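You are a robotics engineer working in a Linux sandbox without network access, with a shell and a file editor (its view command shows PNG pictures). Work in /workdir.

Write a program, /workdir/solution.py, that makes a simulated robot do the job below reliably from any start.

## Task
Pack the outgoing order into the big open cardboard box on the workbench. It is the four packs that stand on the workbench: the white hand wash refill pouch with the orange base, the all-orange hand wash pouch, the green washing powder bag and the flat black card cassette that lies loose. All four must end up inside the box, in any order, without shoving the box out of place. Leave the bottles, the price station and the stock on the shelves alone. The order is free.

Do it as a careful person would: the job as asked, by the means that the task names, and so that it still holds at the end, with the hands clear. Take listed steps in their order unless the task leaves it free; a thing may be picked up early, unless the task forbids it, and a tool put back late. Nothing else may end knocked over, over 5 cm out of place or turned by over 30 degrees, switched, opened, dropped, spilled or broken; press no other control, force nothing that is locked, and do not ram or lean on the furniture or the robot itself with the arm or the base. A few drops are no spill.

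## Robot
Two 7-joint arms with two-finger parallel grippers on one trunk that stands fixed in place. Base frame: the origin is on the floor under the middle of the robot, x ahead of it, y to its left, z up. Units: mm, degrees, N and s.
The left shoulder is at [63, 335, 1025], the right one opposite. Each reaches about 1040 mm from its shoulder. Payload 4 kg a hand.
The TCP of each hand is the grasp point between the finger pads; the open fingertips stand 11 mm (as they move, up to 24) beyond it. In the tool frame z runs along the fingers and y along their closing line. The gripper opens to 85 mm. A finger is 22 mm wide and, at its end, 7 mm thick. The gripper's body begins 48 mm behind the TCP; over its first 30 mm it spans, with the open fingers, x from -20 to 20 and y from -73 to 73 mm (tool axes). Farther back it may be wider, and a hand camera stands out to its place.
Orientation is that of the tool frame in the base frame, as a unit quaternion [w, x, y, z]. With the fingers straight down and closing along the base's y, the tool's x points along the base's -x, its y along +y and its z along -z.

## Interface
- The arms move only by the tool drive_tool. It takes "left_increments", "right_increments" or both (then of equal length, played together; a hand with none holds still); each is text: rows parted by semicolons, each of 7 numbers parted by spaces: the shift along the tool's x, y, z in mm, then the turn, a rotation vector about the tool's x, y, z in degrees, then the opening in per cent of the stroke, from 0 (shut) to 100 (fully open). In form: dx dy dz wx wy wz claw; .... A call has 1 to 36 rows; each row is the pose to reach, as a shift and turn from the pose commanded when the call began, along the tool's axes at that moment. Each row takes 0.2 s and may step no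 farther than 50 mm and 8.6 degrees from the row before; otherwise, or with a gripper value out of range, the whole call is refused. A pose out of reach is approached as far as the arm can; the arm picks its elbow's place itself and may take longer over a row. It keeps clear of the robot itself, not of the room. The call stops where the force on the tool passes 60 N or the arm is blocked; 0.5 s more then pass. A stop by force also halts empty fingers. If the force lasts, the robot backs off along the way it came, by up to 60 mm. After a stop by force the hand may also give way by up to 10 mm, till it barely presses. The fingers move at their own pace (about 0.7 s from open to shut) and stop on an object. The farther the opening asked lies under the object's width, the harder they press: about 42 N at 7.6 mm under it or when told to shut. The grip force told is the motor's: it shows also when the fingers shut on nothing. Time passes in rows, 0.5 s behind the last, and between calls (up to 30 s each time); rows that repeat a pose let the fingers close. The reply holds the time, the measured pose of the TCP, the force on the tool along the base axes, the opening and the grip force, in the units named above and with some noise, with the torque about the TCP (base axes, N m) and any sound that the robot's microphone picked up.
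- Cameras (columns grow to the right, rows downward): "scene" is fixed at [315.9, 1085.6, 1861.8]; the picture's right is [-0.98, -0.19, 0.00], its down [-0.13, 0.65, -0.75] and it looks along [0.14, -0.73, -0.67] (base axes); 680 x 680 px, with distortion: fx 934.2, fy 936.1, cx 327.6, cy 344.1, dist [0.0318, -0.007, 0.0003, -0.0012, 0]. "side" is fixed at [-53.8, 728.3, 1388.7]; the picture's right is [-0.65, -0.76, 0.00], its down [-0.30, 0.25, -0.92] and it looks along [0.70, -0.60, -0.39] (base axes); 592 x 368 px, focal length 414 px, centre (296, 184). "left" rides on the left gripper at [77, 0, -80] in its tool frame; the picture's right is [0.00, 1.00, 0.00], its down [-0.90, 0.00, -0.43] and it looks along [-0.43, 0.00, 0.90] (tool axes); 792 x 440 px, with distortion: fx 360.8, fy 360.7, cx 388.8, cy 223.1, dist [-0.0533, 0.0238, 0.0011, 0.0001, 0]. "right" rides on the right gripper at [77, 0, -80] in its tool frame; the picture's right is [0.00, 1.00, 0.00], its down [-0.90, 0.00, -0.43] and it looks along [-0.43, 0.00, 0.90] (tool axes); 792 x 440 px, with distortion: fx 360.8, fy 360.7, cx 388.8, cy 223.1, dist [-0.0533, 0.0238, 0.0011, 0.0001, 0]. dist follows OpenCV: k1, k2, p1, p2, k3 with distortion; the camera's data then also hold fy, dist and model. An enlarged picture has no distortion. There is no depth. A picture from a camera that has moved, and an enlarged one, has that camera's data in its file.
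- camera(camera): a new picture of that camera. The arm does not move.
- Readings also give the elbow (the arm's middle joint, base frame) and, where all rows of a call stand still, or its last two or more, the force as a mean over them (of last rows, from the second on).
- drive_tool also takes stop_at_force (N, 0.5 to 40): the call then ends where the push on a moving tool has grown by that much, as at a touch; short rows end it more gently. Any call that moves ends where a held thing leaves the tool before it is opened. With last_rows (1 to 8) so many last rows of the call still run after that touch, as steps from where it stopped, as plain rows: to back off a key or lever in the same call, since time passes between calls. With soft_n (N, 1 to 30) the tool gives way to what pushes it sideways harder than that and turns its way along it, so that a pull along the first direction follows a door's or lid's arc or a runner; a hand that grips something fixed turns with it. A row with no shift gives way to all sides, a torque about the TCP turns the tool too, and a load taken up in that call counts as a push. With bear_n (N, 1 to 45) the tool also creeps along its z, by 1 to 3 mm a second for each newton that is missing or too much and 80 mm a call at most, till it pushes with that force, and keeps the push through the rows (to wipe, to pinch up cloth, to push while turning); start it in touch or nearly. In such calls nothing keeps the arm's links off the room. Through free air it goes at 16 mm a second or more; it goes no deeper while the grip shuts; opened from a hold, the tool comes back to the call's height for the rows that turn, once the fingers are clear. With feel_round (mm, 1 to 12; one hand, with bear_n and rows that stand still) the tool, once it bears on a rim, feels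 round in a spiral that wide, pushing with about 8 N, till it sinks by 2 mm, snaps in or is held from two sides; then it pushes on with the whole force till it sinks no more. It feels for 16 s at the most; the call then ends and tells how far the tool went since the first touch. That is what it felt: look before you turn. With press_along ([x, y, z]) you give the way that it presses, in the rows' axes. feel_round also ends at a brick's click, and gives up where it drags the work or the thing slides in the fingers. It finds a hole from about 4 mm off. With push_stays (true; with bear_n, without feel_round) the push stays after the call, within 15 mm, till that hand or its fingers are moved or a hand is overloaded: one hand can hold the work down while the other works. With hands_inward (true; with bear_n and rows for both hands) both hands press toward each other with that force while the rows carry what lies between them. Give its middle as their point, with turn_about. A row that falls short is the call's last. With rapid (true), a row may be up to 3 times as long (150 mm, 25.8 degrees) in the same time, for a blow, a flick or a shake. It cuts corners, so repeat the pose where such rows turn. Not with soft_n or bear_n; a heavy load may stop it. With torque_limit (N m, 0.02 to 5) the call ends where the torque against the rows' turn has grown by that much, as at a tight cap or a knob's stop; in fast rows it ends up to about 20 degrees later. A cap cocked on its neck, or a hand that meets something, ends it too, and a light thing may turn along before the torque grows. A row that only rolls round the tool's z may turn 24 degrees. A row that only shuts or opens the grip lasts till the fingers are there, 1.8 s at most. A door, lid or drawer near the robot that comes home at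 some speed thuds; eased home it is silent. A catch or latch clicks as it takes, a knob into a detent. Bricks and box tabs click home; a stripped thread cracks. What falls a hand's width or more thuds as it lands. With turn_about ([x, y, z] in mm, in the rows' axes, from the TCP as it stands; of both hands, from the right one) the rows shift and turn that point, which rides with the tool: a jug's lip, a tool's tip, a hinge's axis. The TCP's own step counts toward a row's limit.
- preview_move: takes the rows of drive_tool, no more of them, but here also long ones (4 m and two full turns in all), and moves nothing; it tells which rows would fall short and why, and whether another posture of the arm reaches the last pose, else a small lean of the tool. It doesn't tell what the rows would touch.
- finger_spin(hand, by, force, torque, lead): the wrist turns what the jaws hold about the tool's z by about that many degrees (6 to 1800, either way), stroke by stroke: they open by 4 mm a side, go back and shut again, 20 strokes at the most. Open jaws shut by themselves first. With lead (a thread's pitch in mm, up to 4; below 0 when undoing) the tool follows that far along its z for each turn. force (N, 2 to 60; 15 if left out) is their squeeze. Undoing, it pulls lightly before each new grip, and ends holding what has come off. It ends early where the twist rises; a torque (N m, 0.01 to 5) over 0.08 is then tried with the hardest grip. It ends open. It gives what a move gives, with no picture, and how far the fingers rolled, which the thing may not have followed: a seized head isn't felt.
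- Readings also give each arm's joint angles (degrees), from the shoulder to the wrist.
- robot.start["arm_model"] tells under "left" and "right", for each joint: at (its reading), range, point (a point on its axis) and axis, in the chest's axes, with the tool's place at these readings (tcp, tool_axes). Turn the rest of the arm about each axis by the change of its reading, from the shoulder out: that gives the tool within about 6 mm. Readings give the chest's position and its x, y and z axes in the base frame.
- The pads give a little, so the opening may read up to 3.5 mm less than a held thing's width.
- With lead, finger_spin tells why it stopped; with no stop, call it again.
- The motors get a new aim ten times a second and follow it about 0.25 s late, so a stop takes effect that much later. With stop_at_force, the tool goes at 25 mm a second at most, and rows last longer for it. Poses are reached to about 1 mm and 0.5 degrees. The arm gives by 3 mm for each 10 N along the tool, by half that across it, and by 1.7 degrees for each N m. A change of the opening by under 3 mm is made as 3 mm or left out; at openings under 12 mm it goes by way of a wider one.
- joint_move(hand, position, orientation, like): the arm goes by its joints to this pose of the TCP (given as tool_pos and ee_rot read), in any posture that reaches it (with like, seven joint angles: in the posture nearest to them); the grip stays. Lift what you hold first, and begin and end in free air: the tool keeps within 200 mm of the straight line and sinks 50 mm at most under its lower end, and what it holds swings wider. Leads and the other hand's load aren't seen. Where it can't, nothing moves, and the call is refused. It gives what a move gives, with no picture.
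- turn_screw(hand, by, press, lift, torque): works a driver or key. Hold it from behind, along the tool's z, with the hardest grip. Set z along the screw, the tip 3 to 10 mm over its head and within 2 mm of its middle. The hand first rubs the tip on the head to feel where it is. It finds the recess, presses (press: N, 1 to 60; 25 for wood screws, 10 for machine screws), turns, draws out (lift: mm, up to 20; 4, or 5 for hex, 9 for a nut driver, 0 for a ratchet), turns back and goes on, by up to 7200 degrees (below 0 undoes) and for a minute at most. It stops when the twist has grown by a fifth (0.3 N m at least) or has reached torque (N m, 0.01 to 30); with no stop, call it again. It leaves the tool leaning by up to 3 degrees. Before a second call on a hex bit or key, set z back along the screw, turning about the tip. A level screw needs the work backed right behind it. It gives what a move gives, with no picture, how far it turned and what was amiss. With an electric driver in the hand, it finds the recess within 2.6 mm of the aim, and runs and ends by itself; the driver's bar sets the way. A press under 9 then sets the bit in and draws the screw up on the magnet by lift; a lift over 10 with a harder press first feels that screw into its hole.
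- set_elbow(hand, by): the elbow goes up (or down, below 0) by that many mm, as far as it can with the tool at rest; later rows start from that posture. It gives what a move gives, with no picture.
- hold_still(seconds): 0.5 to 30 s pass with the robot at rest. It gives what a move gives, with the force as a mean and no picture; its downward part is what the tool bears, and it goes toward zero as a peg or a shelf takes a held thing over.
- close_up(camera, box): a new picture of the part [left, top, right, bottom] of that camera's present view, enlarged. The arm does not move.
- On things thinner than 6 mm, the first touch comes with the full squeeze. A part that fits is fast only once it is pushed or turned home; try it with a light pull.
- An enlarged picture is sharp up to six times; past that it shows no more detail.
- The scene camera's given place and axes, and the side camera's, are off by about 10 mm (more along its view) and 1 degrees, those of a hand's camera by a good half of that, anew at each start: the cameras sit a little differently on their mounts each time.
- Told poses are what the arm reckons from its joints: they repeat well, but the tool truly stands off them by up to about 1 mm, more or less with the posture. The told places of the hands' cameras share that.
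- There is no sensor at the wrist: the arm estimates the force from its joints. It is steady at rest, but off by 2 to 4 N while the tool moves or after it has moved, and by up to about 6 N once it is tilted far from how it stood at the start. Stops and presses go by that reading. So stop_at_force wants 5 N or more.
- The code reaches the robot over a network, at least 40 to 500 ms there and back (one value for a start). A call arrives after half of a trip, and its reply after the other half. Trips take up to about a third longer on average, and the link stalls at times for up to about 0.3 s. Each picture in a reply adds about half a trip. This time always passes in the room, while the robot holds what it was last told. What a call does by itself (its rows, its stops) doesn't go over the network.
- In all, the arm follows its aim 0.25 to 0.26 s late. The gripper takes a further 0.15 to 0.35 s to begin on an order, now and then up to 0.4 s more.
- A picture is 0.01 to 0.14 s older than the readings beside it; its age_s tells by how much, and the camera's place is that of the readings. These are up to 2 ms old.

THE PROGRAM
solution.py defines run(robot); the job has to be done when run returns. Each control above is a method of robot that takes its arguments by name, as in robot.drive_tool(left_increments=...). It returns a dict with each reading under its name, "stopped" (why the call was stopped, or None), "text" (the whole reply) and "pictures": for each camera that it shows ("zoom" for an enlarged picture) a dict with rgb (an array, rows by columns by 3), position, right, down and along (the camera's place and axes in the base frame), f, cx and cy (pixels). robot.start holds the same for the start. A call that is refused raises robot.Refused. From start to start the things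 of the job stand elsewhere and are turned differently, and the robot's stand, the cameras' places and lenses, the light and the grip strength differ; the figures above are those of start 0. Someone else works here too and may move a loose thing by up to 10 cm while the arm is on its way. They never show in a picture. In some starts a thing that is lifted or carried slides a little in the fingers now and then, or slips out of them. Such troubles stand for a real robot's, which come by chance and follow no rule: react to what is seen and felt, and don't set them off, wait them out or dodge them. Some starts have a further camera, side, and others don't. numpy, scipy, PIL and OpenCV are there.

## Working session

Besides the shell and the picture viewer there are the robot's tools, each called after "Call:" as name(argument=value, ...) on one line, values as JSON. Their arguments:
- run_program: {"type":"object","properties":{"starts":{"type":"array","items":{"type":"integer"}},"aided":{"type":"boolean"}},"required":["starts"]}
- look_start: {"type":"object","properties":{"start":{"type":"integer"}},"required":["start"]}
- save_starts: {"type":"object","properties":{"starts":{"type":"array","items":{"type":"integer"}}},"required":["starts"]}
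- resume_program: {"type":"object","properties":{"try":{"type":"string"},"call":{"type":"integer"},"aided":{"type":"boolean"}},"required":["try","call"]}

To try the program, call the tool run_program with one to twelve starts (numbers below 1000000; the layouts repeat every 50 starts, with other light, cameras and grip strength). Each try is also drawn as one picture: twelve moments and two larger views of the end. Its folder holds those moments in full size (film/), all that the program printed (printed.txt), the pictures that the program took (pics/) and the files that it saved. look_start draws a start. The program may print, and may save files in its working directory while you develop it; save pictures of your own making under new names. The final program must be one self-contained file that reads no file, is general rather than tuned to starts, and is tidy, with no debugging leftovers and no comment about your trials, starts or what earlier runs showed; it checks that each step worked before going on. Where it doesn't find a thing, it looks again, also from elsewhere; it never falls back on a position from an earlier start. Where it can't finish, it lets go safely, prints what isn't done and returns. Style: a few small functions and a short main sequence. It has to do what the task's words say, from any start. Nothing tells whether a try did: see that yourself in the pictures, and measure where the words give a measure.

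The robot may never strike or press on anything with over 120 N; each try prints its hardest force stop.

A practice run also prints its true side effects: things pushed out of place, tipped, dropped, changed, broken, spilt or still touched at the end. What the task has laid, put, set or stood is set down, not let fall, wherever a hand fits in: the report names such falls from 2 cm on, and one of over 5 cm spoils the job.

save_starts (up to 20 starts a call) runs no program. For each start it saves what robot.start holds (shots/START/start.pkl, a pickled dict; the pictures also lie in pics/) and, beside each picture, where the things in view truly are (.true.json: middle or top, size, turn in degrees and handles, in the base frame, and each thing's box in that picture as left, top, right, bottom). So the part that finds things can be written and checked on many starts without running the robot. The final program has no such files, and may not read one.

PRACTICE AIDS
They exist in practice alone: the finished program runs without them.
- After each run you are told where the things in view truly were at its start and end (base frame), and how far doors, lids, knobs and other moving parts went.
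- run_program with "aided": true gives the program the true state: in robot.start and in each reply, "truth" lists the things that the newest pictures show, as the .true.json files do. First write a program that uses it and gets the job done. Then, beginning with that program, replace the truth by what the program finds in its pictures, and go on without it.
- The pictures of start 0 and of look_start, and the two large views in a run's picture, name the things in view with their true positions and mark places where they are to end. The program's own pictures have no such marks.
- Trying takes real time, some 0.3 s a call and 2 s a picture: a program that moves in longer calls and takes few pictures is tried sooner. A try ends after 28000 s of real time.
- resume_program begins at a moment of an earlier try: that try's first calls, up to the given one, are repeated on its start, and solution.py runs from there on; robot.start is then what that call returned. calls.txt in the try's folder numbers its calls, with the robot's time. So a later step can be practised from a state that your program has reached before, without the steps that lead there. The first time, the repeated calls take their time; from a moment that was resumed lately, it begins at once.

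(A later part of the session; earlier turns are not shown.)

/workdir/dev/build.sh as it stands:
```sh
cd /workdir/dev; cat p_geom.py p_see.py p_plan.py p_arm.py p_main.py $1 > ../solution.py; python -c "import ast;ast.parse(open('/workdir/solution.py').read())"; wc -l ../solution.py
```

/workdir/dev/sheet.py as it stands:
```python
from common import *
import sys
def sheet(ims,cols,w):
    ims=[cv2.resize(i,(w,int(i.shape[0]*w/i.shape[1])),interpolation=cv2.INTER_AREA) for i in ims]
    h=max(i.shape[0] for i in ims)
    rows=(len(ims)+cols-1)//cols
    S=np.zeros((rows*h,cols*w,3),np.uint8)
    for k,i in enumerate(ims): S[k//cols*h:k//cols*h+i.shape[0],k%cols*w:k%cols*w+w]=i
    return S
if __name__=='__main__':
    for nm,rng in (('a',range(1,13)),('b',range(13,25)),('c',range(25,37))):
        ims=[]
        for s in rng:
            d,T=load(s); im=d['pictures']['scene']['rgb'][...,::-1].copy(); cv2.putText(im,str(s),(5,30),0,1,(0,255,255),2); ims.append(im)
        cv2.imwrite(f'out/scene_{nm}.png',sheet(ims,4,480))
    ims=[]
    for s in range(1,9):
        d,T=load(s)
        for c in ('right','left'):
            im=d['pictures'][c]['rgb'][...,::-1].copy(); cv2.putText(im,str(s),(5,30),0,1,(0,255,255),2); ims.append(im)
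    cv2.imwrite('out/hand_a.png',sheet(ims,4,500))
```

```bash
cd /workdir/dev; sh build.sh devlog.py; cat sm.py; cat uv.py; cat sink.py; ls /workdir | head -30; df -h /workdir | tail -1
```

```text
879 ../solution.py
import sys,re,glob
import numpy as np
def nums(s): return np.array(re.findall(r'-?\d+\.?\d*|nan',s),float)
for run in sys.argv[1:]:
  for d in sorted(glob.glob(f'/workdir/runs/{run}*'),key=lambda d:(d.split('_')[0],int(d.split('start')[1]))):
    nlg=0; out=[]; maxsw=0; ins={}
    for l in open(d+'/log.txt'):
        l=l.rstrip()
        m=re.search(r'sw=(-?\d+)',l)
        if m: maxsw=max(maxsw,abs(float(m[1])))
        if l.startswith('  loc'):
            m=re.match(r'  loc v(\d+) (\w+)( IN)? n=(\d+) (\[[^\]]*\]) s=(\S+) was (None|\[[^\]]*\]) ?(err (\[[^\]]*\]))?',l)
            e=nums(m[9]) if m[9] else np.zeros(3); n=int(m[4]); s=float(m[6]); big=np.nanmax(np.abs(e))
            if m[3]: ins.setdefault(m[2][0],[]).append(f'{s:.1f}/{np.hypot(*e[:2]):.0f}')
            elif n<3 and m[2]!='box': out.append(f'{m[2][0].upper() if n==2 else m[2][0]}{s:.1f}'+(f'!v{m[1]}{e.round().tolist()}' if big>6 else ''))
            elif n>2 and (s<.6 or big>9) and not (m[2] in('white','orange') and big>60 and s>.5): out.append(f'S:{m[2]}{s:.2f}{e.round().tolist()}')
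            elif n==2 and big>7: out.append(f'box{s:.1f}{e.round().tolist()}')
        elif l.startswith('PLAN'):
            c=float(l.split()[1]); 
            if c>4: out.append('P'+'/'.join(l.split()[1:3]))
        elif l.startswith(('TAKE','LOWER','LET_GO','CARRY')):
            if l.endswith('False'): out.append(l.replace(' -> False','✗'))
            elif l.startswith('CARRY'): out.append('✓')
            elif l.startswith('LET_GO'):
                if nlg>6: out.append(f'SNAG{nlg}')
                nlg=0
        elif l.lstrip().startswith('let_go'): nlg+=1
        elif l.startswith('TOUR'): out.append('T')
        elif l.startswith(('PRINT','CRASH','Trace','  File','Value','Type','Index','Attr')): out.append(l[:150])
        elif 'STOP' in l and not l.lstrip().startswith(('lower',)):
            out.append('STOP@'+l.split()[0]+l.split()[1]+('(slip)' if 'held' in l or 'left the' in l else ''))
        elif l.lstrip().startswith(('carry','take','travel','rise')):
            e=nums(re.search(r'err=(\[[^\]]*\])',l)[1])
            if np.abs(e).max()>5: out.append('short@'+l.split()[0]+l.split()[1]+str(e.round().tolist()))
    print(d.split('/')[-1],' '.join(out),f'sw{maxsw:.0f}',' '.join(k+':'+','.join(v) for k,v in ins.items()))
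import sys,re,glob
name=sys.argv[1]
for run in sys.argv[2:]:
  for d in sorted(glob.glob(f'/workdir/runs/{run}*'),key=lambda d:(d.split('_')[0],int(d.split('start')[1]))):
    try: L=open(d+'/log.txt').read().split('\n')
    except OSError: continue
    for i,l in enumerate(L):
        if l.startswith(f'TAKE {name} -> True'):
            out=[]
            for m in L[i+1:]:
                if not m.lstrip().startswith(('carry','lower')): break
                u=re.search(r'uvz=\[([^\]]*)\]',m); sk=re.search(r'ext=(\S+)',m)
                if u: out.append(','.join(u[1].split())+(' e'+sk[1] if sk else '')+' w'+re.search(r' w=(\S+)',m)[1])
            print(d.split('/')[-1].replace('start',''),'gf',L[i-1].split()[-1],' | '.join(out))
import sys,re,glob
import numpy as np
name=sys.argv[1]
for run in sys.argv[2:]:
  for d in sorted(glob.glob(f'/workdir/runs/{run}*'),key=lambda d:(d.split('_')[0],int(d.split('start')[1]))):
    L=open(d+'/log.txt').read().split('\n')
    for i,l in enumerate(L):
        if l.startswith(f'TAKE {name} -> True'):
            way=re.findall(r'\[([^\]]*)\]',L[i-1]); g=way[0].split(); dn=way[2].split(); gf=L[i-1].split()[-1]
            t0=int(re.search(r't=(\d+)',L[i-2])[1]); w0=re.search(r'w=(\S+)',L[i-2])[1]; z0=float(re.search(r'[lr] \[([^\]]*)\]',L[i-2])[1].split()[2]); out=[]
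            for m in L[i+1:]:
                if not m.lstrip().startswith(('carry','lower')): break
                u=re.search(r'uvz=\[([^\]]*)\]',m)
                if not u: continue
                p=re.search(r'[lr] \[([^\]]*)\]',m)[1].split()
                out.append(f"{int(re.search(r't=(.\d*)',m)[1])-t0}s z{u[1].split()[2]} w{re.search(r' w=(\S+)',m)[1]} ({float(p[4]):.0f},{float(p[5]):.0f})")
            print(d.split('/')[-1][4:],'gf',gf,f'z0={z0:.0f} ({g[4]},{g[5]}) w{w0} |',' | '.join(out))
dev
pics
runs
shots
solution.py
start0
/dev/vda        252G  5.5G   76G   7% /
```

Call:
run_program(starts=[38,30,31,8,22,36], aided=true)

```text
start 38: the program ran to its end; ended at 612 s after 182 calls; force stops 0; side effects: none; picture: runs/057_start38/film.png
truly, at the start (base frame, mm): card cassette middle [520.0, 496.0, 775.0], turned -5.0 degrees; open cardboard box middle [917.0, 77.0, 880.0], turned 75.0 degrees; sandal hand wash pouch middle [524.0, -342.0, 872.0], turned 30.0 degrees; washing powder bag middle [720.0, 556.0, 870.0], turned 97.0 degrees; hand wash refill pouch middle [726.0, -272.0, 872.0], turned -125.0 degrees
truly, at the end (base frame, mm): card cassette middle [979.0, 171.0, 781.0], turned -7.0 degrees; open cardboard box middle [916.0, 78.0, 880.0], turned 76.0 degrees; sandal hand wash pouch middle [815.0, 16.0, 877.0]; washing powder bag middle [861.0, 117.0, 875.0]; hand wash refill pouch middle [877.0, -35.0, 877.0]
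truly, parts that move: price station power key slides from 0 (shut) to 2 (open) mm: -0 at the start, -0 to -0 on the way, -0 at the end; price station lid turns from 0 (shut) to 92 (open) degrees: -0 at the start, -0 to -0 on the way, -0 at the end; price station print key slides from 0 (shut) to 2 (open) mm: -0 at the start, -0 to -0 on the way, -0 at the end; middle workbench drawer slides from 0 (shut) to 475 (open) mm: 0 at the start, 0 to 0 on the way, 0 at the end; right workbench drawer slides from 0 (shut) to 475 (open) mm: 0 at the start, 0 to 0 on the way, 0 at the end; left workbench drawer slides from 0 (shut) to 475 (open) mm: 0 at the start, 0 to 0 on the way, 0 at the end

start 30: the program ran to its end; ended at 818 s after 404 calls; force stops 0; side effects: none; picture: runs/057_start30/film.png
truly, at the start (base frame, mm): card cassette middle [471.0, 119.0, 775.0], turned -102.0 degrees; open cardboard box middle [858.0, -36.0, 880.0], turned 10.0 degrees; sandal hand wash pouch middle [538.0, -545.0, 872.0], turned 133.0 degrees; washing powder bag middle [704.0, 283.0, 870.0], turned -77.0 degrees; hand wash refill pouch middle [780.0, -465.0, 872.0], turned 8.0 degrees
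truly, at the end (base frame, mm): card cassette middle [889.0, -6.0, 781.0], turned -9.0 degrees; open cardboard box middle [858.0, -36.0, 880.0], turned 10.0 degrees; sandal hand wash pouch middle [722.0, -77.0, 878.0]; washing powder bag middle [713.0, 16.0, 875.0]; hand wash refill pouch middle [891.0, -94.0, 877.0]; cleaning cloth middle [989.0, -394.0, 761.0], its own corners [[864.0, -263.0, 761.0], [855.0, -501.0, 763.0], [1098.0, -514.0, 761.0], [1107.0, -277.0, 762.0]], 100% lying open; disinfectant price card middle [1146.0, -107.0, 1183.0], turned -90.0 degrees
truly, parts that move: price station power key slides from 0 (shut) to 2 (open) mm: -0 at the start, -0 to -0 on the way, -0 at the end; price station lid turns from 0 (shut) to 92 (open) degrees: -0 at the start, -0 to -0 on the way, -0 at the end; price station print key slides from 0 (shut) to 2 (open) mm: -0 at the start, -0 to -0 on the way, -0 at the end
Stopped: the orange pack clings to a finger
Not done: the orange pack is not in the box.

start 31: the program ran to its end; ended at 407 s after 142 calls; force stops 0; side effects: none; picture: runs/057_start31/film.png
truly, at the start (base frame, mm): card cassette middle [488.0, 156.0, 775.0], turned 89.0 degrees; open cardboard box middle [829.0, -27.0, 880.0], turned 79.0 degrees; sandal hand wash pouch middle [435.0, -627.0, 872.0], turned -96.0 degrees; washing powder bag middle [544.0, 418.0, 870.0], turned 108.0 degrees; hand wash refill pouch middle [642.0, -458.0, 872.0], turned -121.0 degrees
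truly, at the end (base frame, mm): card cassette middle [884.0, -7.0, 781.0], turned 136.0 degrees; open cardboard box middle [829.0, -27.0, 880.0], turned 79.0 degrees; sandal hand wash pouch middle [747.0, -28.0, 877.0]; washing powder bag middle [792.0, 86.0, 883.0]; hand wash refill pouch middle [824.0, -107.0, 877.0]
truly, parts that move: left workbench drawer slides from 0 (shut) to 475 (open) mm: 0 at the start, 0 to 0 on the way, 0 at the end; middle workbench drawer slides from 0 (shut) to 475 (open) mm: 0 at the start, 0 to 0 on the way, 0 at the end; price station power key slides from 0 (shut) to 2 (open) mm: -0 at the start, -0 to -0 on the way, -0 at the end; price station lid turns from 0 (shut) to 92 (open) degrees: -0 at the start, -0 to -0 on the way, -0 at the end; price station print key slides from 0 (shut) to 2 (open) mm: -0 at the start, -0 to -0 on the way, -0 at the end; right workbench drawer slides from 0 (shut) to 475 (open) mm: 0 at the start, 0 to 0 on the way, 0 at the end

start 8: the program ran to its end; ended at 413 s after 143 calls; force stops 0; side effects: none; picture: runs/057_start8/film.png
truly, at the start (base frame, mm): card cassette middle [442.0, 297.0, 775.0], turned 110.0 degrees; open cardboard box middle [869.0, 80.0, 880.0], turned -97.0 degrees; sandal hand wash pouch middle [482.0, -403.0, 872.0], turned 117.0 degrees; washing powder bag middle [646.0, 460.0, 870.0], turned -68.0 degrees; hand wash refill pouch middle [577.0, -217.0, 872.0], turned 58.0 degrees
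truly, at the end (base frame, mm): card cassette middle [935.0, 122.0, 781.0], turned 157.0 degrees; open cardboard box middle [869.0, 80.0, 880.0], turned -97.0 degrees; sandal hand wash pouch middle [824.0, 76.0, 877.0]; washing powder bag middle [839.0, 214.0, 875.0]; hand wash refill pouch middle [876.0, 13.0, 877.0]
truly, parts that move: price station power key slides from 0 (shut) to 2 (open) mm: -0 at the start, -0 to -0 on the way, -0 at the end; left workbench drawer slides from 0 (shut) to 475 (open) mm: 0 at the start, 0 to 0 on the way, 0 at the end; middle workbench drawer slides from 0 (shut) to 475 (open) mm: 0 at the start, 0 to 0 on the way, 0 at the end; right workbench drawer slides from 0 (shut) to 475 (open) mm: 0 at the start, 0 to 0 on the way, 0 at the end; price station lid turns from 0 (shut) to 92 (open) degrees: -0 at the start, -0 to -0 on the way, -0 at the end

start 22: the program ran to its end; ended at 385 s after 150 calls; force stops 0; side effects: none; picture: runs/057_start22/film.png
truly, at the start (base frame, mm): card cassette middle [556.0, 370.0, 775.0], turned 96.0 degrees; open cardboard box middle [863.0, 28.0, 880.0], turned 29.0 degrees; sandal hand wash pouch middle [561.0, -553.0, 872.0], turned 69.0 degrees; washing powder bag middle [698.0, 508.0, 870.0], turned -37.0 degrees; hand wash refill pouch middle [707.0, -329.0, 872.0], turned 124.0 degrees
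truly, at the end (base frame, mm): card cassette middle [910.0, -1.0, 781.0], turned -10.0 degrees; open cardboard box middle [863.0, 28.0, 880.0], turned 29.0 degrees; sandal hand wash pouch middle [755.0, -34.0, 878.0]; washing powder bag middle [765.0, 55.0, 875.0]; hand wash refill pouch middle [804.0, -95.0, 877.0]
truly, parts that move: price station power key slides from 0 (shut) to 2 (open) mm: -0 at the start, -0 to -0 on the way, -0 at the end; price station lid turns from 0 (shut) to 92 (open) degrees: -0 at the start, -0 to -0 on the way, -0 at the end; price station print key slides from 0 (shut) to 2 (open) mm: -0 at the start, -0 to -0 on the way, -0 at the end

start 36: the program ran to its end; ended at 682 s after 372 calls; force stops 0; side effects: none; picture: runs/057_start36/film.png
truly, at the start (base frame, mm): card cassette middle [516.0, 297.0, 775.0], turned -25.0 degrees; open cardboard box middle [841.0, 5.0, 880.0], turned -159.0 degrees; sandal hand wash pouch middle [539.0, -483.0, 872.0], turned 59.0 degrees; washing powder bag middle [754.0, 442.0, 870.0], turned 27.0 degrees; hand wash refill pouch middle [692.0, -473.0, 872.0], turned 122.0 degrees
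truly, at the end (base frame, mm): card cassette middle [879.0, -32.0, 781.0], turned -19.0 degrees; open cardboard box middle [841.0, 5.0, 880.0], turned -159.0 degrees; sandal hand wash pouch middle [539.0, -483.0, 872.0], turned 59.0 degrees; washing powder bag middle [764.0, 45.0, 875.0]; hand wash refill pouch middle [763.0, -107.0, 877.0]; middle workbench drawer middle [632.0, -180.0, 638.0], slid to 0.0 (shut 0.0, open 475.0); disinfectant price card middle [1146.0, -107.0, 1183.0], turned -90.0 degrees; cleaning cloth middle [989.0, -394.0, 761.0], its own corners [[864.0, -263.0, 761.0], [855.0, -501.0, 763.0], [1098.0, -514.0, 761.0], [1107.0, -277.0, 762.0]], 100% lying open
truly, parts that move: left workbench drawer slides from 0 (shut) to 475 (open) mm: 0 at the start, 0 to 0 on the way, 0 at the end; middle workbench drawer slides from 0 (shut) to 475 (open) mm: 0 at the start, 0 to 0 on the way, 0 at the end; price station power key slides from 0 (shut) to 2 (open) mm: -0 at the start, -0 to -0 on the way, -0 at the end; price station lid turns from 0 (shut) to 92 (open) degrees: -0 at the start, -0 to -0 on the way, -0 at the end; price station print key slides from 0 (shut) to 2 (open) mm: -0 at the start, -0 to -0 on the way, -0 at the end; right workbench drawer slides from 0 (shut) to 475 (open) mm: 0 at the start, 0 to 0 on the way, 0 at the end
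Stopped: the white pack clings to a finger
Not done: the white pack is not in the box.
Not done: the orange pack is not in the box.
```

```bash
cd /workdir/dev; python sm.py 057; cat sh.sh; for s in 30 36; do echo == $s; awk '/TAKE (orange|white) -> True/{c++} {print}' ../runs/057_start$s/log.txt | grep -n -E 'TAKE|CARRY|LET_GO' ; done
```

```text
057_start8 T P7.5/45s C3.8 c3.4 c2.5 ✓ P7.1/25s G2.7 g1.9 ✓ P6.4/14s W1.9 w1.1 ✓ P6.7/7s O2.2 o1.1 ✓ sw29 c:3.4/1,3.4/1,3.2/4,2.4/3 g:1.5/5,2.3/2,2.3/2 w:1.0/9,1.0/3 o:0.8/2
057_start22 T P6.6/41s C3.5 c3.7 c3.4 ✓ P5.9/16s G2.5 g1.6!v17[8.0, -4.0, 1.0] ✓ P4.5/6s W1.4 w1.1 ✓ O2.5 o1.1 SNAG12 ✓ sw32 c:3.1/2,2.9/2,3.5/1,3.4/0 g:1.2/5,1.9/2,1.9/1 w:1.3/4,0.3/76 o:0.7/47
057_start30 T P4.1/12s C3.3 c3.9 c3.5 ✓ P4.3/10s G2.3 g1.7!v17[8.0, -2.0, -0.0] ✓ P4.8/8s W1.0 w0.9 ✓ O2.4 o1.4 PRINT Stopped: the orange pack clings to a finger PRINT Not done: the orange pack is not in the box. sw72 c:2.9/2,2.8/2,2.9/2 g:0.9/1,1.1/26 w:0.6/5
057_start31 T P6.5/37s C3.8 c3.8 c2.8 ✓ P6.3/17s G2.7 g1.7 ✓ W1.4 w0.9 ✓ O2.0 o1.2!v27[7.0, 3.0, -3.0] ✓ sw29 c:3.4/2,2.3/1,2.2/2,2.2/1 g:1.0/5,0.9/7,1.0/4 w:1.0/4,1.1/5 o:0.8/4
057_start36 T P5.5/25s C3.1 c3.4 c2.7 ✓ P5.0/12s G1.6 g1.1 ✓ W1.4 w1.2 PRINT Stopped: the white pack clings to a finger PRINT Not done: the white pack is not in the box. PRINT Not done: the orange pack is not in the box. sw53 c:2.5/2,2.6/1 g:1.4/5
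057_start38 T P28.7/58s W1.7 w1.1 ✓ P27.5/35s C3.5 c3.1 c1.1!v17[-54.0, 70.0, 7.0] TAKE cassette✗ P27.5/36s C3.5 TAKE cassette✗ P27.5/34s C3.5 c3.1 c1.7!v23[-43.0, 62.0, 1.0] TAKE cassette✗ P27.5/30s C3.4 TAKE cassette✗ P27.5/29s C3.6 c3.1 c1.6 ✓ P25.7/19s G2.7 g2.3 ✓ P7.7/7s O2.3 o1.1 ✓ sw40 w:1.5/3,2.2/3,2.0/4,1.5/4 c:3.0/2,2.7/2,2.7/4 g:1.4/4,2.6/6 o:0.8/8
# usage: sh.sh run start from to  (robot seconds)
python - "$@" <<'P'
import sys,re
r,s,a,b=sys.argv[1:5]; t=0
for l in open(f'/workdir/runs/{r}_start{s}/log.txt'):
    m=re.search(r' t=(\d+)',l)
    if m: t=int(m[1])
    if int(a)<=t<=int(b):
        l=re.sub(r'j=\[[^\]]*\] ','',l); l=re.sub(r'err=\[([^\]]*)\]',lambda m:m[0] if max(abs(float(v)) for v in m[1].split())>2.5 else '',l)
        l=re.sub(r'\((left|right) hand\): the force on the tool changed.*','F',l)
        print(re.sub(r' +',' ',l.rstrip())[:190])
P
== 30
31:TAKE cassette -> True
38:LET_GO cassette -> None
40:CARRY cassette -> True
58:TAKE green -> True
69:LET_GO green -> None
71:CARRY green -> True
90:TAKE white -> True
101:LET_GO white -> None
103:CARRY white -> True
122:TAKE orange -> True
== 36
31:TAKE cassette -> True
38:LET_GO cassette -> None
40:CARRY cassette -> True
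58:TAKE green -> True
69:LET_GO green -> None
71:CARRY green -> True
90:TAKE white -> True
```

```bash
cd /workdir/runs; n=$(grep -n 'TAKE orange -> True' 057_start30/log.txt | cut -d: -f1); sed -n "$((n-2)),$((n+30))p" 057_start30/log.txt | sed -E 's/ j=\[[^]]*\]//; s/box=.*\]-?[0-9.]+//' | cut -c1-210; echo; n=$(grep -n 'TAKE white -> True' 057_start36/log.txt | cut -d: -f1); sed -n "$((n-2)),$((n+30))p" 057_start36/log.txt | sed -E 's/ j=\[[^]]*\]//; s/box=.*\]-?[0-9.]+//' | cut -c1-210
```

```text
    take t=326 r [ 538.  -546.1  944.9  -49.2   22.6    0.3] err=[-0.1 -0.6  0.2] F=[-0.5 -1.4 -0.4] w=2.5 sw=0 
WAY [ 539 -545  945  -49   23    0] [ 758 -125 1215  -24   30   15] [ 767 -117  950  -24   16    2] [ 767 -117  950  -24   16    2] gf 28.3
TAKE orange -> True
    carry t=330 r [ 540.8 -544.  1215.3  -48.6   23.3    0.5] err=[0.5 1.7 0.5] F=[ 0.1  1.2 -8.7] w=1.9 sw=-1 ext=-69:82 uvz=[ 11  -1 -75]  
    carry t=334 r [ 755.1 -125.  1212.7  -23.5   30.1   14.2] err=[-2.5  0.3 -2.1] F=[-1.3 -1.9 -8. ] w=1.9 sw=-10 ext=-60:73 uvz=[  7  -1 -85]  
    lower t=338 r [ 770.7 -115.4  991.3  -24.4   16.1    2.2] err=[3.4 1.1 1.5] F=[-0.6 -0.8 -7.1] w=1.6 sw=-10 ext=-56:76 uvz=[   5   -1 -100]  
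    lower t=340 r [ 768.3 -114.5  980.2  -23.8   15.9    1.6] err=[ 1.   2.  38.4] F=[-1.5 -0.3 -3.7] w=1.6 sw=-9 ext=-58:78 uvz=[   6    0 -100]  STOP row 5 (right hand): the force on the tool changed by as mu
    lower t=341 r [ 768.8 -116.1  977.8  -24.    16.1    1.8] err=[ 1.5  0.4 36. ] F=[-0.9 -0.1 -1.2] w=1.6 sw=-9 ext=-59:77 uvz=[  3   0 -99]  STOP row 4 (right hand): the force on the tool changed by as muc
    let_go t=343 r [ 768.7 -115.9  976.5  -24.    16.1    1.8] err=[-0.1  0.2 -1.3] F=[-0.1  0.3  1.2] w=55.2 sw=-9 ext=-66:66 uvz=[  -2    1 -100]  
    let_go t=345 r [ 769.  -116.   990.   -24.    16.     1.8] err=[ 0.2  0.1 -2.8] F=[-0.7 -0.4  1.5] w=55.2 sw=-9 ext=-69:64 uvz=[  -3    1 -112]  
    let_go t=348 r [ 768.8 -115.9 1008.6  -24.    16.1    1.8] err=[0.  0.2 0.8] F=[-0.6 -0.5  0.4] w=55.2 sw=-11 ext=-68:64 uvz=[  -3    1 -131]  
    let_go t=351 r [ 769.1 -115.9 1022.7  -24.    16.1    1.8] err=[ 0.3  0.2 -0.1] F=[0.4 0.3 0.4] w=55.2 sw=-15 ext=-69:64 uvz=[  -3    1 -146]  
    let_go t=357 r [ 766.9 -116.2 1037.4  -24.    16.5    2. ] err=[-1.9 -0.1 -0.4] F=[-0.4 -0.4 -0.3] w=55.2 sw=-39 ext=-67:65 uvz=[  -1    2 -159]  
    let_go t=360 r [ 767.  -116.6 1037.1  -24.1   16.4    2.1] err=[ -1.8  -0.5 -15.7] F=[-0.8 -0.6 -0.4] w=55.2 sw=-39 ext=-67:65 uvz=[  -1    2 -159]  STOP short
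    let_go t=363 r [ 768.1 -116.4  977.9  -24.    16.4    2.1] err=[-0.7 -0.3  0.1] F=[-1.4 -1.1  0.5] w=55.2 sw=8 ext=-68:64 uvz=[  -2    2 -100]  
    let_go t=365 r [ 768.6 -115.6  961.9  -23.9   15.9    1.5] err=[-0.2  0.5  0.1] F=[-0.5 -0.1 -0.1] w=55.2 sw=8 ext=-69:63 uvz=[ -3   1 -85]  
    let_go t=366 r [ 769.2 -116.9  977.7  -24.1   15.9    1.4] err=[ 0.4 -0.8 -0.1] F=[-0.6  0.4 -0.5] w=55.2 sw=8 ext=-71:61 uvz=[  -6    1 -101]  
    let_go t=368 r [ 769.2 -116.7  977.6  -24.1   15.9    1.4] err=[ 0.   0.2 -0.1] F=[-0.6  0.3 -0.4] w=75.3 sw=8 ext=-71:61 uvz=[  -6    1 -101]  
    let_go t=370 r [ 769.2 -116.7  977.6  -24.1   15.9    1.4] err=[0. 0. 0.] F=[-0.7  0.1 -0.5] w=55.2 sw=8 ext=-71:61 uvz=[  -7    2 -101]  
    let_go t=371 r [ 769.  -116.2  992.7  -23.8   16.3    2. ] err=[ 0.2 -0.1 -0.1] F=[-0.7 -0.1 -0.9] w=55.2 sw=8 ext=-71:61 uvz=[  -6    2 -116]  
    let_go t=374 r [ 768.9 -115.9 1008.2  -24.    15.9    2. ] err=[0.1 0.2 0.4] F=[-0.8  0.  -0.1] w=55.2 sw=7 ext=-71:61 uvz=[  -6    2 -130]  
    let_go t=377 r [ 768.9 -116.8 1022.3  -24.5   16.     1.6] err=[ 0.1 -0.7 -0.5] F=[-0.8 -0.1 -0.7] w=55.2 sw=-0 ext=-71:61 uvz=[  -6    2 -145]  
    let_go t=380 r [ 766.9 -116.4 1037.4  -23.9   16.7    1.8] err=[-1.9 -0.3 -0.4] F=[-0.6 -0.5 -0.5] w=55.2 sw=-19 ext=-70:63 uvz=[  -4    3 -159]  
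    let_go t=382 r [ 766.9 -116.4 1037.3  -23.9   16.7    1.8] err=[ -1.9  -0.3 -15.5] F=[-0.6 -0.4 -0.4] w=55.2 sw=-19 ext=-70:63 uvz=[  -4    3 -159]  STOP short
    let_go t=386 r [ 769.2 -116.   977.8  -24.1   16.     1.8] err=[0.4 0.1 0. ] F=[ 0.3  0.5 -0.3] w=55.2 sw=13 ext=-71:61 uvz=[  -6    2 -101]  
    let_go t=388 r [ 768.5 -116.2  961.7  -23.7   16.     1.7] err=[-0.3 -0.1 -0.1] F=[-0.1 -0.3 -0.4] w=55.2 sw=13 ext=-72:60 uvz=[ -7   2 -85]  
    let_go t=390 r [ 769.1 -116.4  977.5  -24.1   16.     1.8] err=[ 0.3 -0.3 -0.3] F=[-0.1  0.4  0.5] w=55.2 sw=13 ext=-75:57 uvz=[  -9    2 -100]  
    let_go t=392 r [ 768.6 -116.2  977.7  -24.    16.     1.8] err=[-0.5  0.2  0.2] F=[-0.3  0.3  0.2] w=1.6 sw=13 ext=-73:59 uvz=[  -7    0 -100]  
    let_go t=393 r [ 769.  -116.3  978.   -23.9   16.3    1.8] err=[ 0.4 -0.1  0.3] F=[-1.  -0.3  0.1] w=55.5 sw=13 ext=-73:59 uvz=[  -8    1 -101]  
    let_go t=395 r [ 768.6 -115.7  992.9  -24.    16.3    1.8] err=[-0.2  0.4  0.1] F=[-0.2 -1.1 -1. ] w=55.5 sw=13 ext=-74:59 uvz=[  -8    2 -116]  
    let_go t=398 r [ 769.2 -116.8 1007.3  -24.3   15.8    1.8] err=[ 0.4 -0.7 -0.5] F=[-0.1 -1.  -1.3] w=55.5 sw=12 ext=-75:57 uvz=[  -9    2 -130]  
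    let_go t=401 r [ 769.2 -116.3 1022.6  -23.9   16.     1.7] err=[ 0.4 -0.2 -0.2] F=[-0.3 -0.3 -0.9] w=55.5 sw=5 ext=-75:58 uvz=[  -9    2 -146]  
    let_go t=404 r [ 767.4 -116.3 1036.9  -23.7   16.5    2.1] err=[-1.4 -0.2 -0.9] F=[-0.4 -0.7 -0.7] w=55.5 sw=-8 ext=-73:59 uvz=[  -7    3 -160]  

    take t=231 r [ 695.6 -473.6  947.3  -60.5   27.     2.2] err=[-0.2  0.1 -0.4] F=[-2.2 -1.6 -0.5] w=1.6 sw=1 
WAY [ 696 -474  948  -61   27    3] [ 770 -112 1218  -12   36    7] [ 771 -107  953  -12   19   -3] [ 771 -107  953  -12   19   -3] gf 34.4
TAKE white -> True
    carry t=234 r [ 691.8 -476.2 1219.7  -60.6   29.3    6.1] err=[-1.  -1.8  2. ] F=[-0.1  0.1 -7. ] w=1.6 sw=1 ext=-63:62 uvz=[   4    3 -109]  
    carry t=238 r [ 771.5 -108.2 1213.6  -11.2   36.3    7.1] err=[ 1.1  4.1 -4.1] F=[-1.6  1.  -6.1] w=1.6 sw=-10 ext=-64:58 uvz=[  -1   32 -103]  
    lower t=242 r [ 771.9 -112.1  996.6  -12.3   19.3   -2.6] err=[ 0.8 -5.1  3.9] F=[-1.7  0.4 -5.3] w=1.6 sw=-9 ext=-64:59 uvz=[  -3   -1 -118]  
    lower t=243 r [ 771.6 -111.7  993.3  -12.3   19.2   -2.7] err=[ 0.5 -4.7 48.6] F=[-2.4 -0.3 -0.9] w=1.6 sw=-9 ext=-64:59 uvz=[  -3   -1 -115]  STOP row 4 (right hand): the force on the tool changed by as mu
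    let_go t=246 r [ 771.8 -110.8  992.6  -11.8   19.2   -2.5] err=[ 0.2  0.9 -0.7] F=[ 0.2 -0.9  1.2] w=55.2 sw=-9 ext=-65:58 uvz=[  -4   -1 -116]  
    let_go t=247 r [ 771.4 -112.6 1006.9  -12.5   19.3   -3.1] err=[-0.2 -0.9 -1.4] F=[-1.4 -0.6 -0.6] w=55.2 sw=-9 ext=-66:58 uvz=[  -4    2 -130]  
    let_go t=250 r [ 771.5 -111.6 1022.8  -12.4   18.7   -2.6] err=[-0.1  0.1 -0.5] F=[-0.4 -0.5 -0.5] w=55.2 sw=-11 ext=-66:57 uvz=[  -4    1 -146]  
    let_go t=253 r [ 771.9 -111.6 1038.   -12.4   19.3   -2.6] err=[ 0.3  0.1 -0.3] F=[-0.4 -0.9 -0.9] w=55.2 sw=-12 ext=-66:57 uvz=[  -4    1 -161]  
    let_go t=255 r [ 770.2 -112.8 1052.8  -12.    19.5   -2.8] err=[-1.4 -1.1 -0.5] F=[0.1 0.1 0.7] w=55.2 sw=-32 ext=-65:58 uvz=[  -3    2 -176]  
    let_go t=258 r [ 769.2 -112.4 1054.9  -12.    19.6   -2.8] err=[ -2.4  -0.7 -13.4] F=[-1.1 -0.6 -0.7] w=55.2 sw=-53 ext=-64:59 uvz=[  -2    2 -178]  STOP short
    let_go t=261 r [ 772.6 -111.5  993.4  -12.5   19.3   -2.5] err=[1.  0.2 0.1] F=[0.4 0.1 0.4] w=55.2 sw=-8 ext=-67:56 uvz=[  -5    0 -116]  
    let_go t=263 r [ 770.8 -111.3  977.   -12.4   18.9   -2.6] err=[-0.8  0.4 -0.3] F=[-1.8  0.3  2.7] w=55.2 sw=-7 ext=-66:58 uvz=[  -3    1 -100]  
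    let_go t=264 r [ 771.3 -111.6  993.2  -12.    18.9   -2.6] err=[-0.3  0.1 -0.1] F=[-2.1  0.2 -0.9] w=55.2 sw=-8 ext=-66:57 uvz=[  -4    1 -116]  
    let_go t=266 r [ 771.4 -111.6  993.4  -12.    18.9   -2.6] err=[0.1 0.  0.2] F=[-2.1  0.5 -0.8] w=75.2 sw=-8 ext=-67:57 uvz=[  -4    1 -116]  
    let_go t=267 r [ 771.3 -111.6  993.4  -12.    18.9   -2.6] err=[-0.1  0.   0. ] F=[-2.2  0.3 -1. ] w=55.2 sw=-8 ext=-66:57 uvz=[  -4    1 -116]  
    let_go t=268 r [ 771.5 -112.5 1008.4  -12.4   19.3   -2.8] err=[-0.1 -0.8  0.1] F=[-1.6 -0.2  0.8] w=55.2 sw=-8 ext=-67:57 uvz=[  -4    2 -131]  
    let_go t=271 r [ 771.3 -110.9 1023.2  -12.2   19.3   -2.8] err=[-0.3  0.8 -0.1] F=[-2.   1.   0.2] w=55.2 sw=-9 ext=-66:57 uvz=[  -3    0 -146]  
    let_go t=273 r [ 771.5 -111.4 1038.5  -12.4   19.3   -2.8] err=[-0.1  0.3  0.2] F=[-1.5  0.   0.6] w=55.2 sw=-12 ext=-67:57 uvz=[  -4    1 -162]  
    let_go t=276 r [ 770.6 -112.4 1052.1  -12.4   19.4   -2.2] err=[-1.  -0.7 -1.2] F=[-2.4 -1.3  0.4] w=55.2 sw=-29 ext=-66:58 uvz=[  -3    2 -175]  
    let_go t=279 r [ 770.1 -112.5 1053.8  -12.4   19.5   -2.2] err=[ -1.5  -0.8 -14.5] F=[-0.8 -1.2 -0.1] w=55.2 sw=-44 ext=-66:58 uvz=[  -3    2 -177]  STOP short
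    let_go t=282 r [ 772.  -112.   993.7  -12.4   19.2   -2.8] err=[ 0.4 -0.3  0.4] F=[-1.   0.9  1.4] w=55.2 sw=-8 ext=-67:56 uvz=[  -4    1 -117]  
    let_go t=284 r [ 770.8 -112.1  976.3  -12.4   19.2   -2.8] err=[-0.8 -0.4 -1. ] F=[-1.4 -1.   1.7] w=55.2 sw=-7 ext=-66:58 uvz=[ -3   1 -99]  
    let_go t=286 r [ 771.3 -111.3  993.5  -12.4   19.2   -2.8] err=[-0.3  0.4  0.2] F=[-2.2 -0.2  0.3] w=55.2 sw=-7 ext=-66:57 uvz=[  -4    0 -116]  
    let_go t=287 r [ 771.4 -111.4  994.   -12.4   19.2   -2.8] err=[ 0.1 -0.1  0.5] F=[-2.2  0.   0.4] w=1.6 sw=-7 ext=-66:58 uvz=[  -4   -1 -117]  
    let_go t=289 r [ 771.3 -111.2  994.3  -11.9   19.2   -2.8] err=[-0.1  0.2  0.3] F=[ 0.  -1.1  0.8] w=55.2 sw=-7 ext=-66:57 uvz=[  -4    0 -117]  
    let_go t=290 r [ 772.5 -111.8 1008.3  -12.5   19.2   -2.8] err=[ 0.9 -0.1  0. ] F=[-1.8 -0.7  0.8] w=55.2 sw=-8 ext=-68:56 uvz=[  -6    1 -131]  
    let_go t=293 r [ 771.1 -112.3 1023.1  -12.4   19.2   -2.2] err=[-0.5 -0.6 -0.2] F=[-1.1 -0.7  0.8] w=55.2 sw=-8 ext=-66:57 uvz=[  -4    1 -146]  
    let_go t=295 r [ 771.3 -111.1 1038.5  -12.5   19.3   -2.8] err=[-0.3  0.6  0.2] F=[-1.4 -1.4  1. ] w=55.2 sw=-12 ext=-66:57 uvz=[  -4    0 -162]  
    let_go t=299 r [ 769.5 -112.3 1052.1  -12.5   19.5   -2.8] err=[-2.1 -0.6 -1.2] F=[-0.8 -0.3  0.2] w=55.2 sw=-28 ext=-65:59 uvz=[  -3    2 -175]  
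    let_go t=301 r [ 769.5 -112.4 1052.   -12.5   19.5   -2.8] err=[ -2.1  -0.7 -16.3] F=[-0.9 -0.4  0. ] w=55.2 sw=-27 ext=-65:59 uvz=[  -3    2 -175]  STOP short
```

```bash
cd /workdir/dev; grep -n -E 'PLAN|loc v(1[4-9]|2[0-9]) cassette|TAKE|still_there' ../runs/057_start38/log.txt | sed -E 's/ j=\[[^]]*\]//' | cut -c1-200 | head -50; ls ../runs/057_start38 | head -60; cat vm.py; python uv.py green 057; python uv.py white 057; python uv.py orange 057
```

```text
16:PLAN 28.7 58s ['white', 'cassette', 'green', 'orange'] [  46.   41.   -4.   -9.   32.    8. -126.   15.   -0.    8.   13.   39.    1.    3.]
26:TAKE white -> True
46:PLAN 27.5 35s ['cassette', 'green', 'orange'] [ 64. -17. -29.  44.  22.   4. 102. -26.   3.  54.  11.   6.  33.  13.]
50:  loc v15 cassette n=2 [518.6 498.4  -4.3] s=3.48 was [519.  497.9  -4.6] err [-1.6  2.3  0.7] z775
53:    still_there t=183 l [560.5 495.5 869.5  -3.9 -14.9   0.1] err=[0.1 0.3 0.5] F=[ 0.  -1.6  0.5] w=85.1 sw=1 
54:  loc v16 cassette n=1 [518.8 497.2  -4.9] s=3.10 was [518.6 498.4  -4.3] err [-1.3  1.1  0.1] z775
55:    still_there t=187 l [560.7 493.2 810.1  -5.  -14.9   0. ] err=[ 0.1 -0.4  0.1] F=[ 1.9 -0.3  2.4] w=85.1 sw=1 
56:  loc v17 cassette n=1 [432.3 495.3   0.6] s=1.09 was [518.8 497.2  -4.9] err [-54.   69.9   6.6] z775
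57:TAKE cassette -> False
61:PLAN 27.5 36s ['cassette', 'green', 'orange'] [ 64. -17. -29.  44.  22.   4. 102. -26.   3.  54.  11.   6.  33.  13.]
64:  loc v19 cassette n=2 [485.9 427.9  -6.2] s=3.48 was [518.8 497.2  -4.9] err [-1.3  1.7 -0.2] z775
65:TAKE cassette -> False
68:PLAN 27.5 34s ['cassette', 'green', 'orange'] [ 64. -17. -29.  44.  22.   4. 102. -26.   3.  54.  11.   6.  33.  13.]
71:  loc v21 cassette n=2 [486.3 427.8  -5. ] s=3.55 was [485.9 427.9  -6.2] err [-0.8  1.8  1. ] z775
74:    still_there t=280 l [528.4 423.9 869.2  -4.8 -14.9  -0.2] err=[ 0.2 -0.3  0.2] F=[-0.1  0.6  1.3] w=85.1 sw=1 
75:  loc v22 cassette n=1 [485.7 427.2  -5.6] s=3.09 was [486.3 427.8  -5. ] err [-1.4  1.   0.4] z775
76:    still_there t=283 l [527.8 423.5 809.6  -6.2 -15.2   0.2] err=[ 0.3  0.5 -0.4] F=[1.5 0.5 0.6] w=85.1 sw=1 
77:  loc v23 cassette n=1 [450.3 491.4  -5.4] s=1.69 was [485.7 427.2  -5.6] err [-42.6  61.7   0.6] z775
78:TAKE cassette -> False
82:PLAN 27.5 30s ['cassette', 'green', 'orange'] [ 64. -17. -29.  44.  22.   4. 102. -26.   3.  54.  11.   6.  33.  13.]
85:  loc v25 cassette n=2 [485.9 428.   -5.4] s=3.42 was [450.3 491.4  -5.4] err [-1.2  1.9  0.6] z775
86:TAKE cassette -> False
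89:PLAN 27.5 29s ['cassette', 'green', 'orange'] [ 64. -17. -29.  44.  22.   4. 102. -26.   3.  54.  11.   6.  33.  13.]
92:  loc v27 cassette n=2 [485.9 427.7  -5.3] s=3.56 was [485.9 428.   -5.4] err [-1.3  1.6  0.7] z775
95:    still_there t=377 l [528.2 423.5 869.4  -5.2 -14.4   0.2] err=[ 0.5 -0.4  0.4] F=[-0.4  0.9  0.1] w=85.1 sw=1 
96:  loc v28 cassette n=1 [486.2 427.3  -5.4] s=3.09 was [485.9 427.7  -5.3] err [-0.9  1.2  0.6] z775
97:    still_there t=381 l [527.8 423.8 810.5  -5.7 -15.4   0. ] err=[-0.2  0.5  0.5] F=[ 0.3 -1.2  1.1] w=85.1 sw=1 
98:  loc v29 cassette n=1 [485.8 426.6  -5.2] s=1.64 was [486.2 427.3  -5.4] err [-1.2  0.5  0.8] z775
99:    still_there t=383 l [527.9 422.6 807.8  -5.3 -15.1  -0.4] err=[ 0.3 -0.2 -0.2] F=[ 0.6  0.3 -0.7] w=85.1 sw=1 
103:TAKE cassette -> True
120:PLAN 25.7 19s ['green', 'orange'] [ 19.  46.   8.  -1.   3.  13.  28.  56. -20.  11.  45.  42.  -1.  -2.]
130:TAKE green -> True
153:PLAN 7.7 7s ['orange'] [-28.  37.  -6.   1.   9.  -4. -70.  68.  -1.   8.  15.  32.   2.   6.]
164:TAKE orange -> True
calls.txt
film
film.png
log.txt
pics
printed.txt
solution.py
v000_start.pkl
v001_tour.pkl
v002_tour.pkl
v003_tour.pkl
v004_tour.pkl
v005_tour.pkl
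v006_tour.pkl
v007_tour.pkl
v008_tour.pkl
v009_inspect.pkl
v010_inspect.pkl
v011_still_there.pkl
v012_review.pkl
v013_review.pkl
v014_inspect.pkl
v015_inspect.pkl
v016_still_there.pkl
v017_still_there.pkl
v018_inspect.pkl
v019_inspect.pkl
v020_inspect.pkl
v021_inspect.pkl
v022_still_there.pkl
v023_still_there.pkl
v024_inspect.pkl
v025_inspect.pkl
v026_inspect.pkl
v027_inspect.pkl
v028_still_there.pkl
v029_still_there.pkl
v030_review.pkl
v031_review.pkl
v032_inspect.pkl
v033_inspect.pkl
v034_still_there.pkl
v035_review.pkl
v036_review.pkl
v037_inspect.pkl
v038_inspect.pkl
v039_still_there.pkl
v040_review.pkl
v041_review.pkl
"""montage of logged views: vm.py out cols width run_dir n n n ..."""
import sys,glob
from common import *
from sheet import sheet
out,cols,w,d=sys.argv[1],int(sys.argv[2]),int(sys.argv[3]),sys.argv[4]
ims=[]
for n in sys.argv[5:]:
    f=glob.glob(f'/workdir/runs/{d}/v{int(n):03d}_*.pkl')[0]; im=rec(f)['pic']['rgb'][...,::-1].copy()
    cv2.putText(im,f.split('/')[-1][:-4],(5,22),0,0.7,(0,255,255),2); ims.append(im)
cv2.imwrite(out,sheet(ims,cols,w))
057_8 gf 30.2 4,5,-76 e-76:77 w4.0 | 14,-5,-74 e-74:81 w4.0 | -6,-2,-78 e-77:83 w3.2 | 1,-5,-81 e-72:79 w1.6 | 7,-1,-82 e-75:79 w1.6
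057_22 gf 25.0 11,8,-82 e-83:94 w1.5 | 9,2,-85 e-82:72 w1.5 | 12,3,-87 e-75:77 w1.5 | 4,2,-89 e-71:86 w1.5
057_30 gf 31.3 5,0,-73 e-77:78 w4.7 | 20,-3,-73 e-79:110 w4.0 | 13,-2,-74 e-77:81 w4.0 | 10,0,-75 e-78:76 w3.1
057_31 gf 40.3 10,2,-81 e-87:87 w2.4 | 19,3,-82 e-89:105 w2.0 | 13,2,-85 e-89:91 w2.0 | 16,0,-83 e-90:101 w1.5 | 19,0,-82 e-89:103 w1.5
057_36 gf 24.9 -2,-4,-76 e-78:78 w6.0 | 13,1,-85 e-79:94 w1.6 | 4,3,-89 e-75:83 w2.0 | 7,3,-89 e-73:83 w2.0
057_38 gf 17.0 0,-8,-100 e-80:78 w1.5 | -4,4,-103 e-77:82 w2.0 | -5,5,-105 e-77:82 w2.0 | -2,6,-105 e-77:81 w2.0 | 1,5,-107 e-77:81 w2.0
057_8 gf 28.3 7,-2,-77 e-61:67 w2.9 | 20,-6,-77 e-65:94 w2.9 | 17,-5,-78 e-64:87 w2.9 | 20,0,-80 e-62:95 w1.6
057_22 gf 20.7 7,12,-78 e-65:69 w2.7 | 13,10,-80 e-66:83 w1.5 | -6,4,-85 e-69:62 w2.3 | 4,-3,-86 e-60:61 w1.5 | 4,-3,-85 e-60:61 w1.5
057_30 gf 28.1 0,-3,-90 e-65:56 w1.6 | 13,1,-88 e-62:81 w1.6 | 18,5,-92 e-57:85 w1.6 | 14,6,-90 e-55:74 w1.6
057_31 gf 38.9 0,2,-77 e-61:61 w2.0 | 1,3,-78 e-60:59 w1.5 | 1,3,-79 e-59:62 w2.0 | 4,0,-79 e-59:60 w1.5
057_36 gf 34.4 4,3,-109 e-63:62 w1.6 | -1,32,-103 e-64:58 w1.6 | -3,-1,-118 e-64:59 w1.6 | -3,-1,-115 e-64:59 w1.6
057_38 gf 15.3 11,0,-88 e-66:79 w2.4 | 15,1,-89 e-65:84 w2.4 | 7,2,-90 e-63:68 w2.4 | 7,1,-93 e-62:67 w2.4
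057_8 gf 25.8 3,-1,-88 e-64:69 w1.6 | 20,-1,-90 e-63:94 w1.6 | 15,1,-90 e-62:84 w1.6 | 15,3,-88 e-65:85 w1.6 | 16,2,-89 e-64:86 w1.6
057_22 gf 20.2 2,7,-80 e-69:63 w3.0 | 9,11,-83 e-65:67 w1.9 | -4,0,-87 e-70:72 w1.5 | -4,1,-87 e-68:71 w1.5 | -3,1,-85 e-67:72 w1.5
057_30 gf 28.3 11,-1,-75 e-69:82 w1.9 | 7,-1,-85 e-60:73 w1.9 | 5,-1,-100 e-56:76 w1.6 | 6,0,-100 e-58:78 w1.6 | 3,0,-99 e-59:77 w1.6
057_31 gf 38.8 2,-1,-73 e-67:60 w1.5 | 1,1,-79 e-69:52 w2.0 | -15,2,-78 e-86:67 w1.5 | -15,0,-76 e-84:68 w1.5
057_38 gf 15.3 -5,1,-88 e-70:67 w2.0 | 8,-2,-91 e-63:68 w2.0 | -8,0,-97 e-77:72 w1.5 | -5,1,-97 e-73:72 w1.5 | -5,1,-96 e-73:73 w1.5
```

```bash
cd /workdir/dev; python vm.py /tmp/a.png 3 520 057_start38 16 17 22 23 28 29
```

```text
(no output)
```

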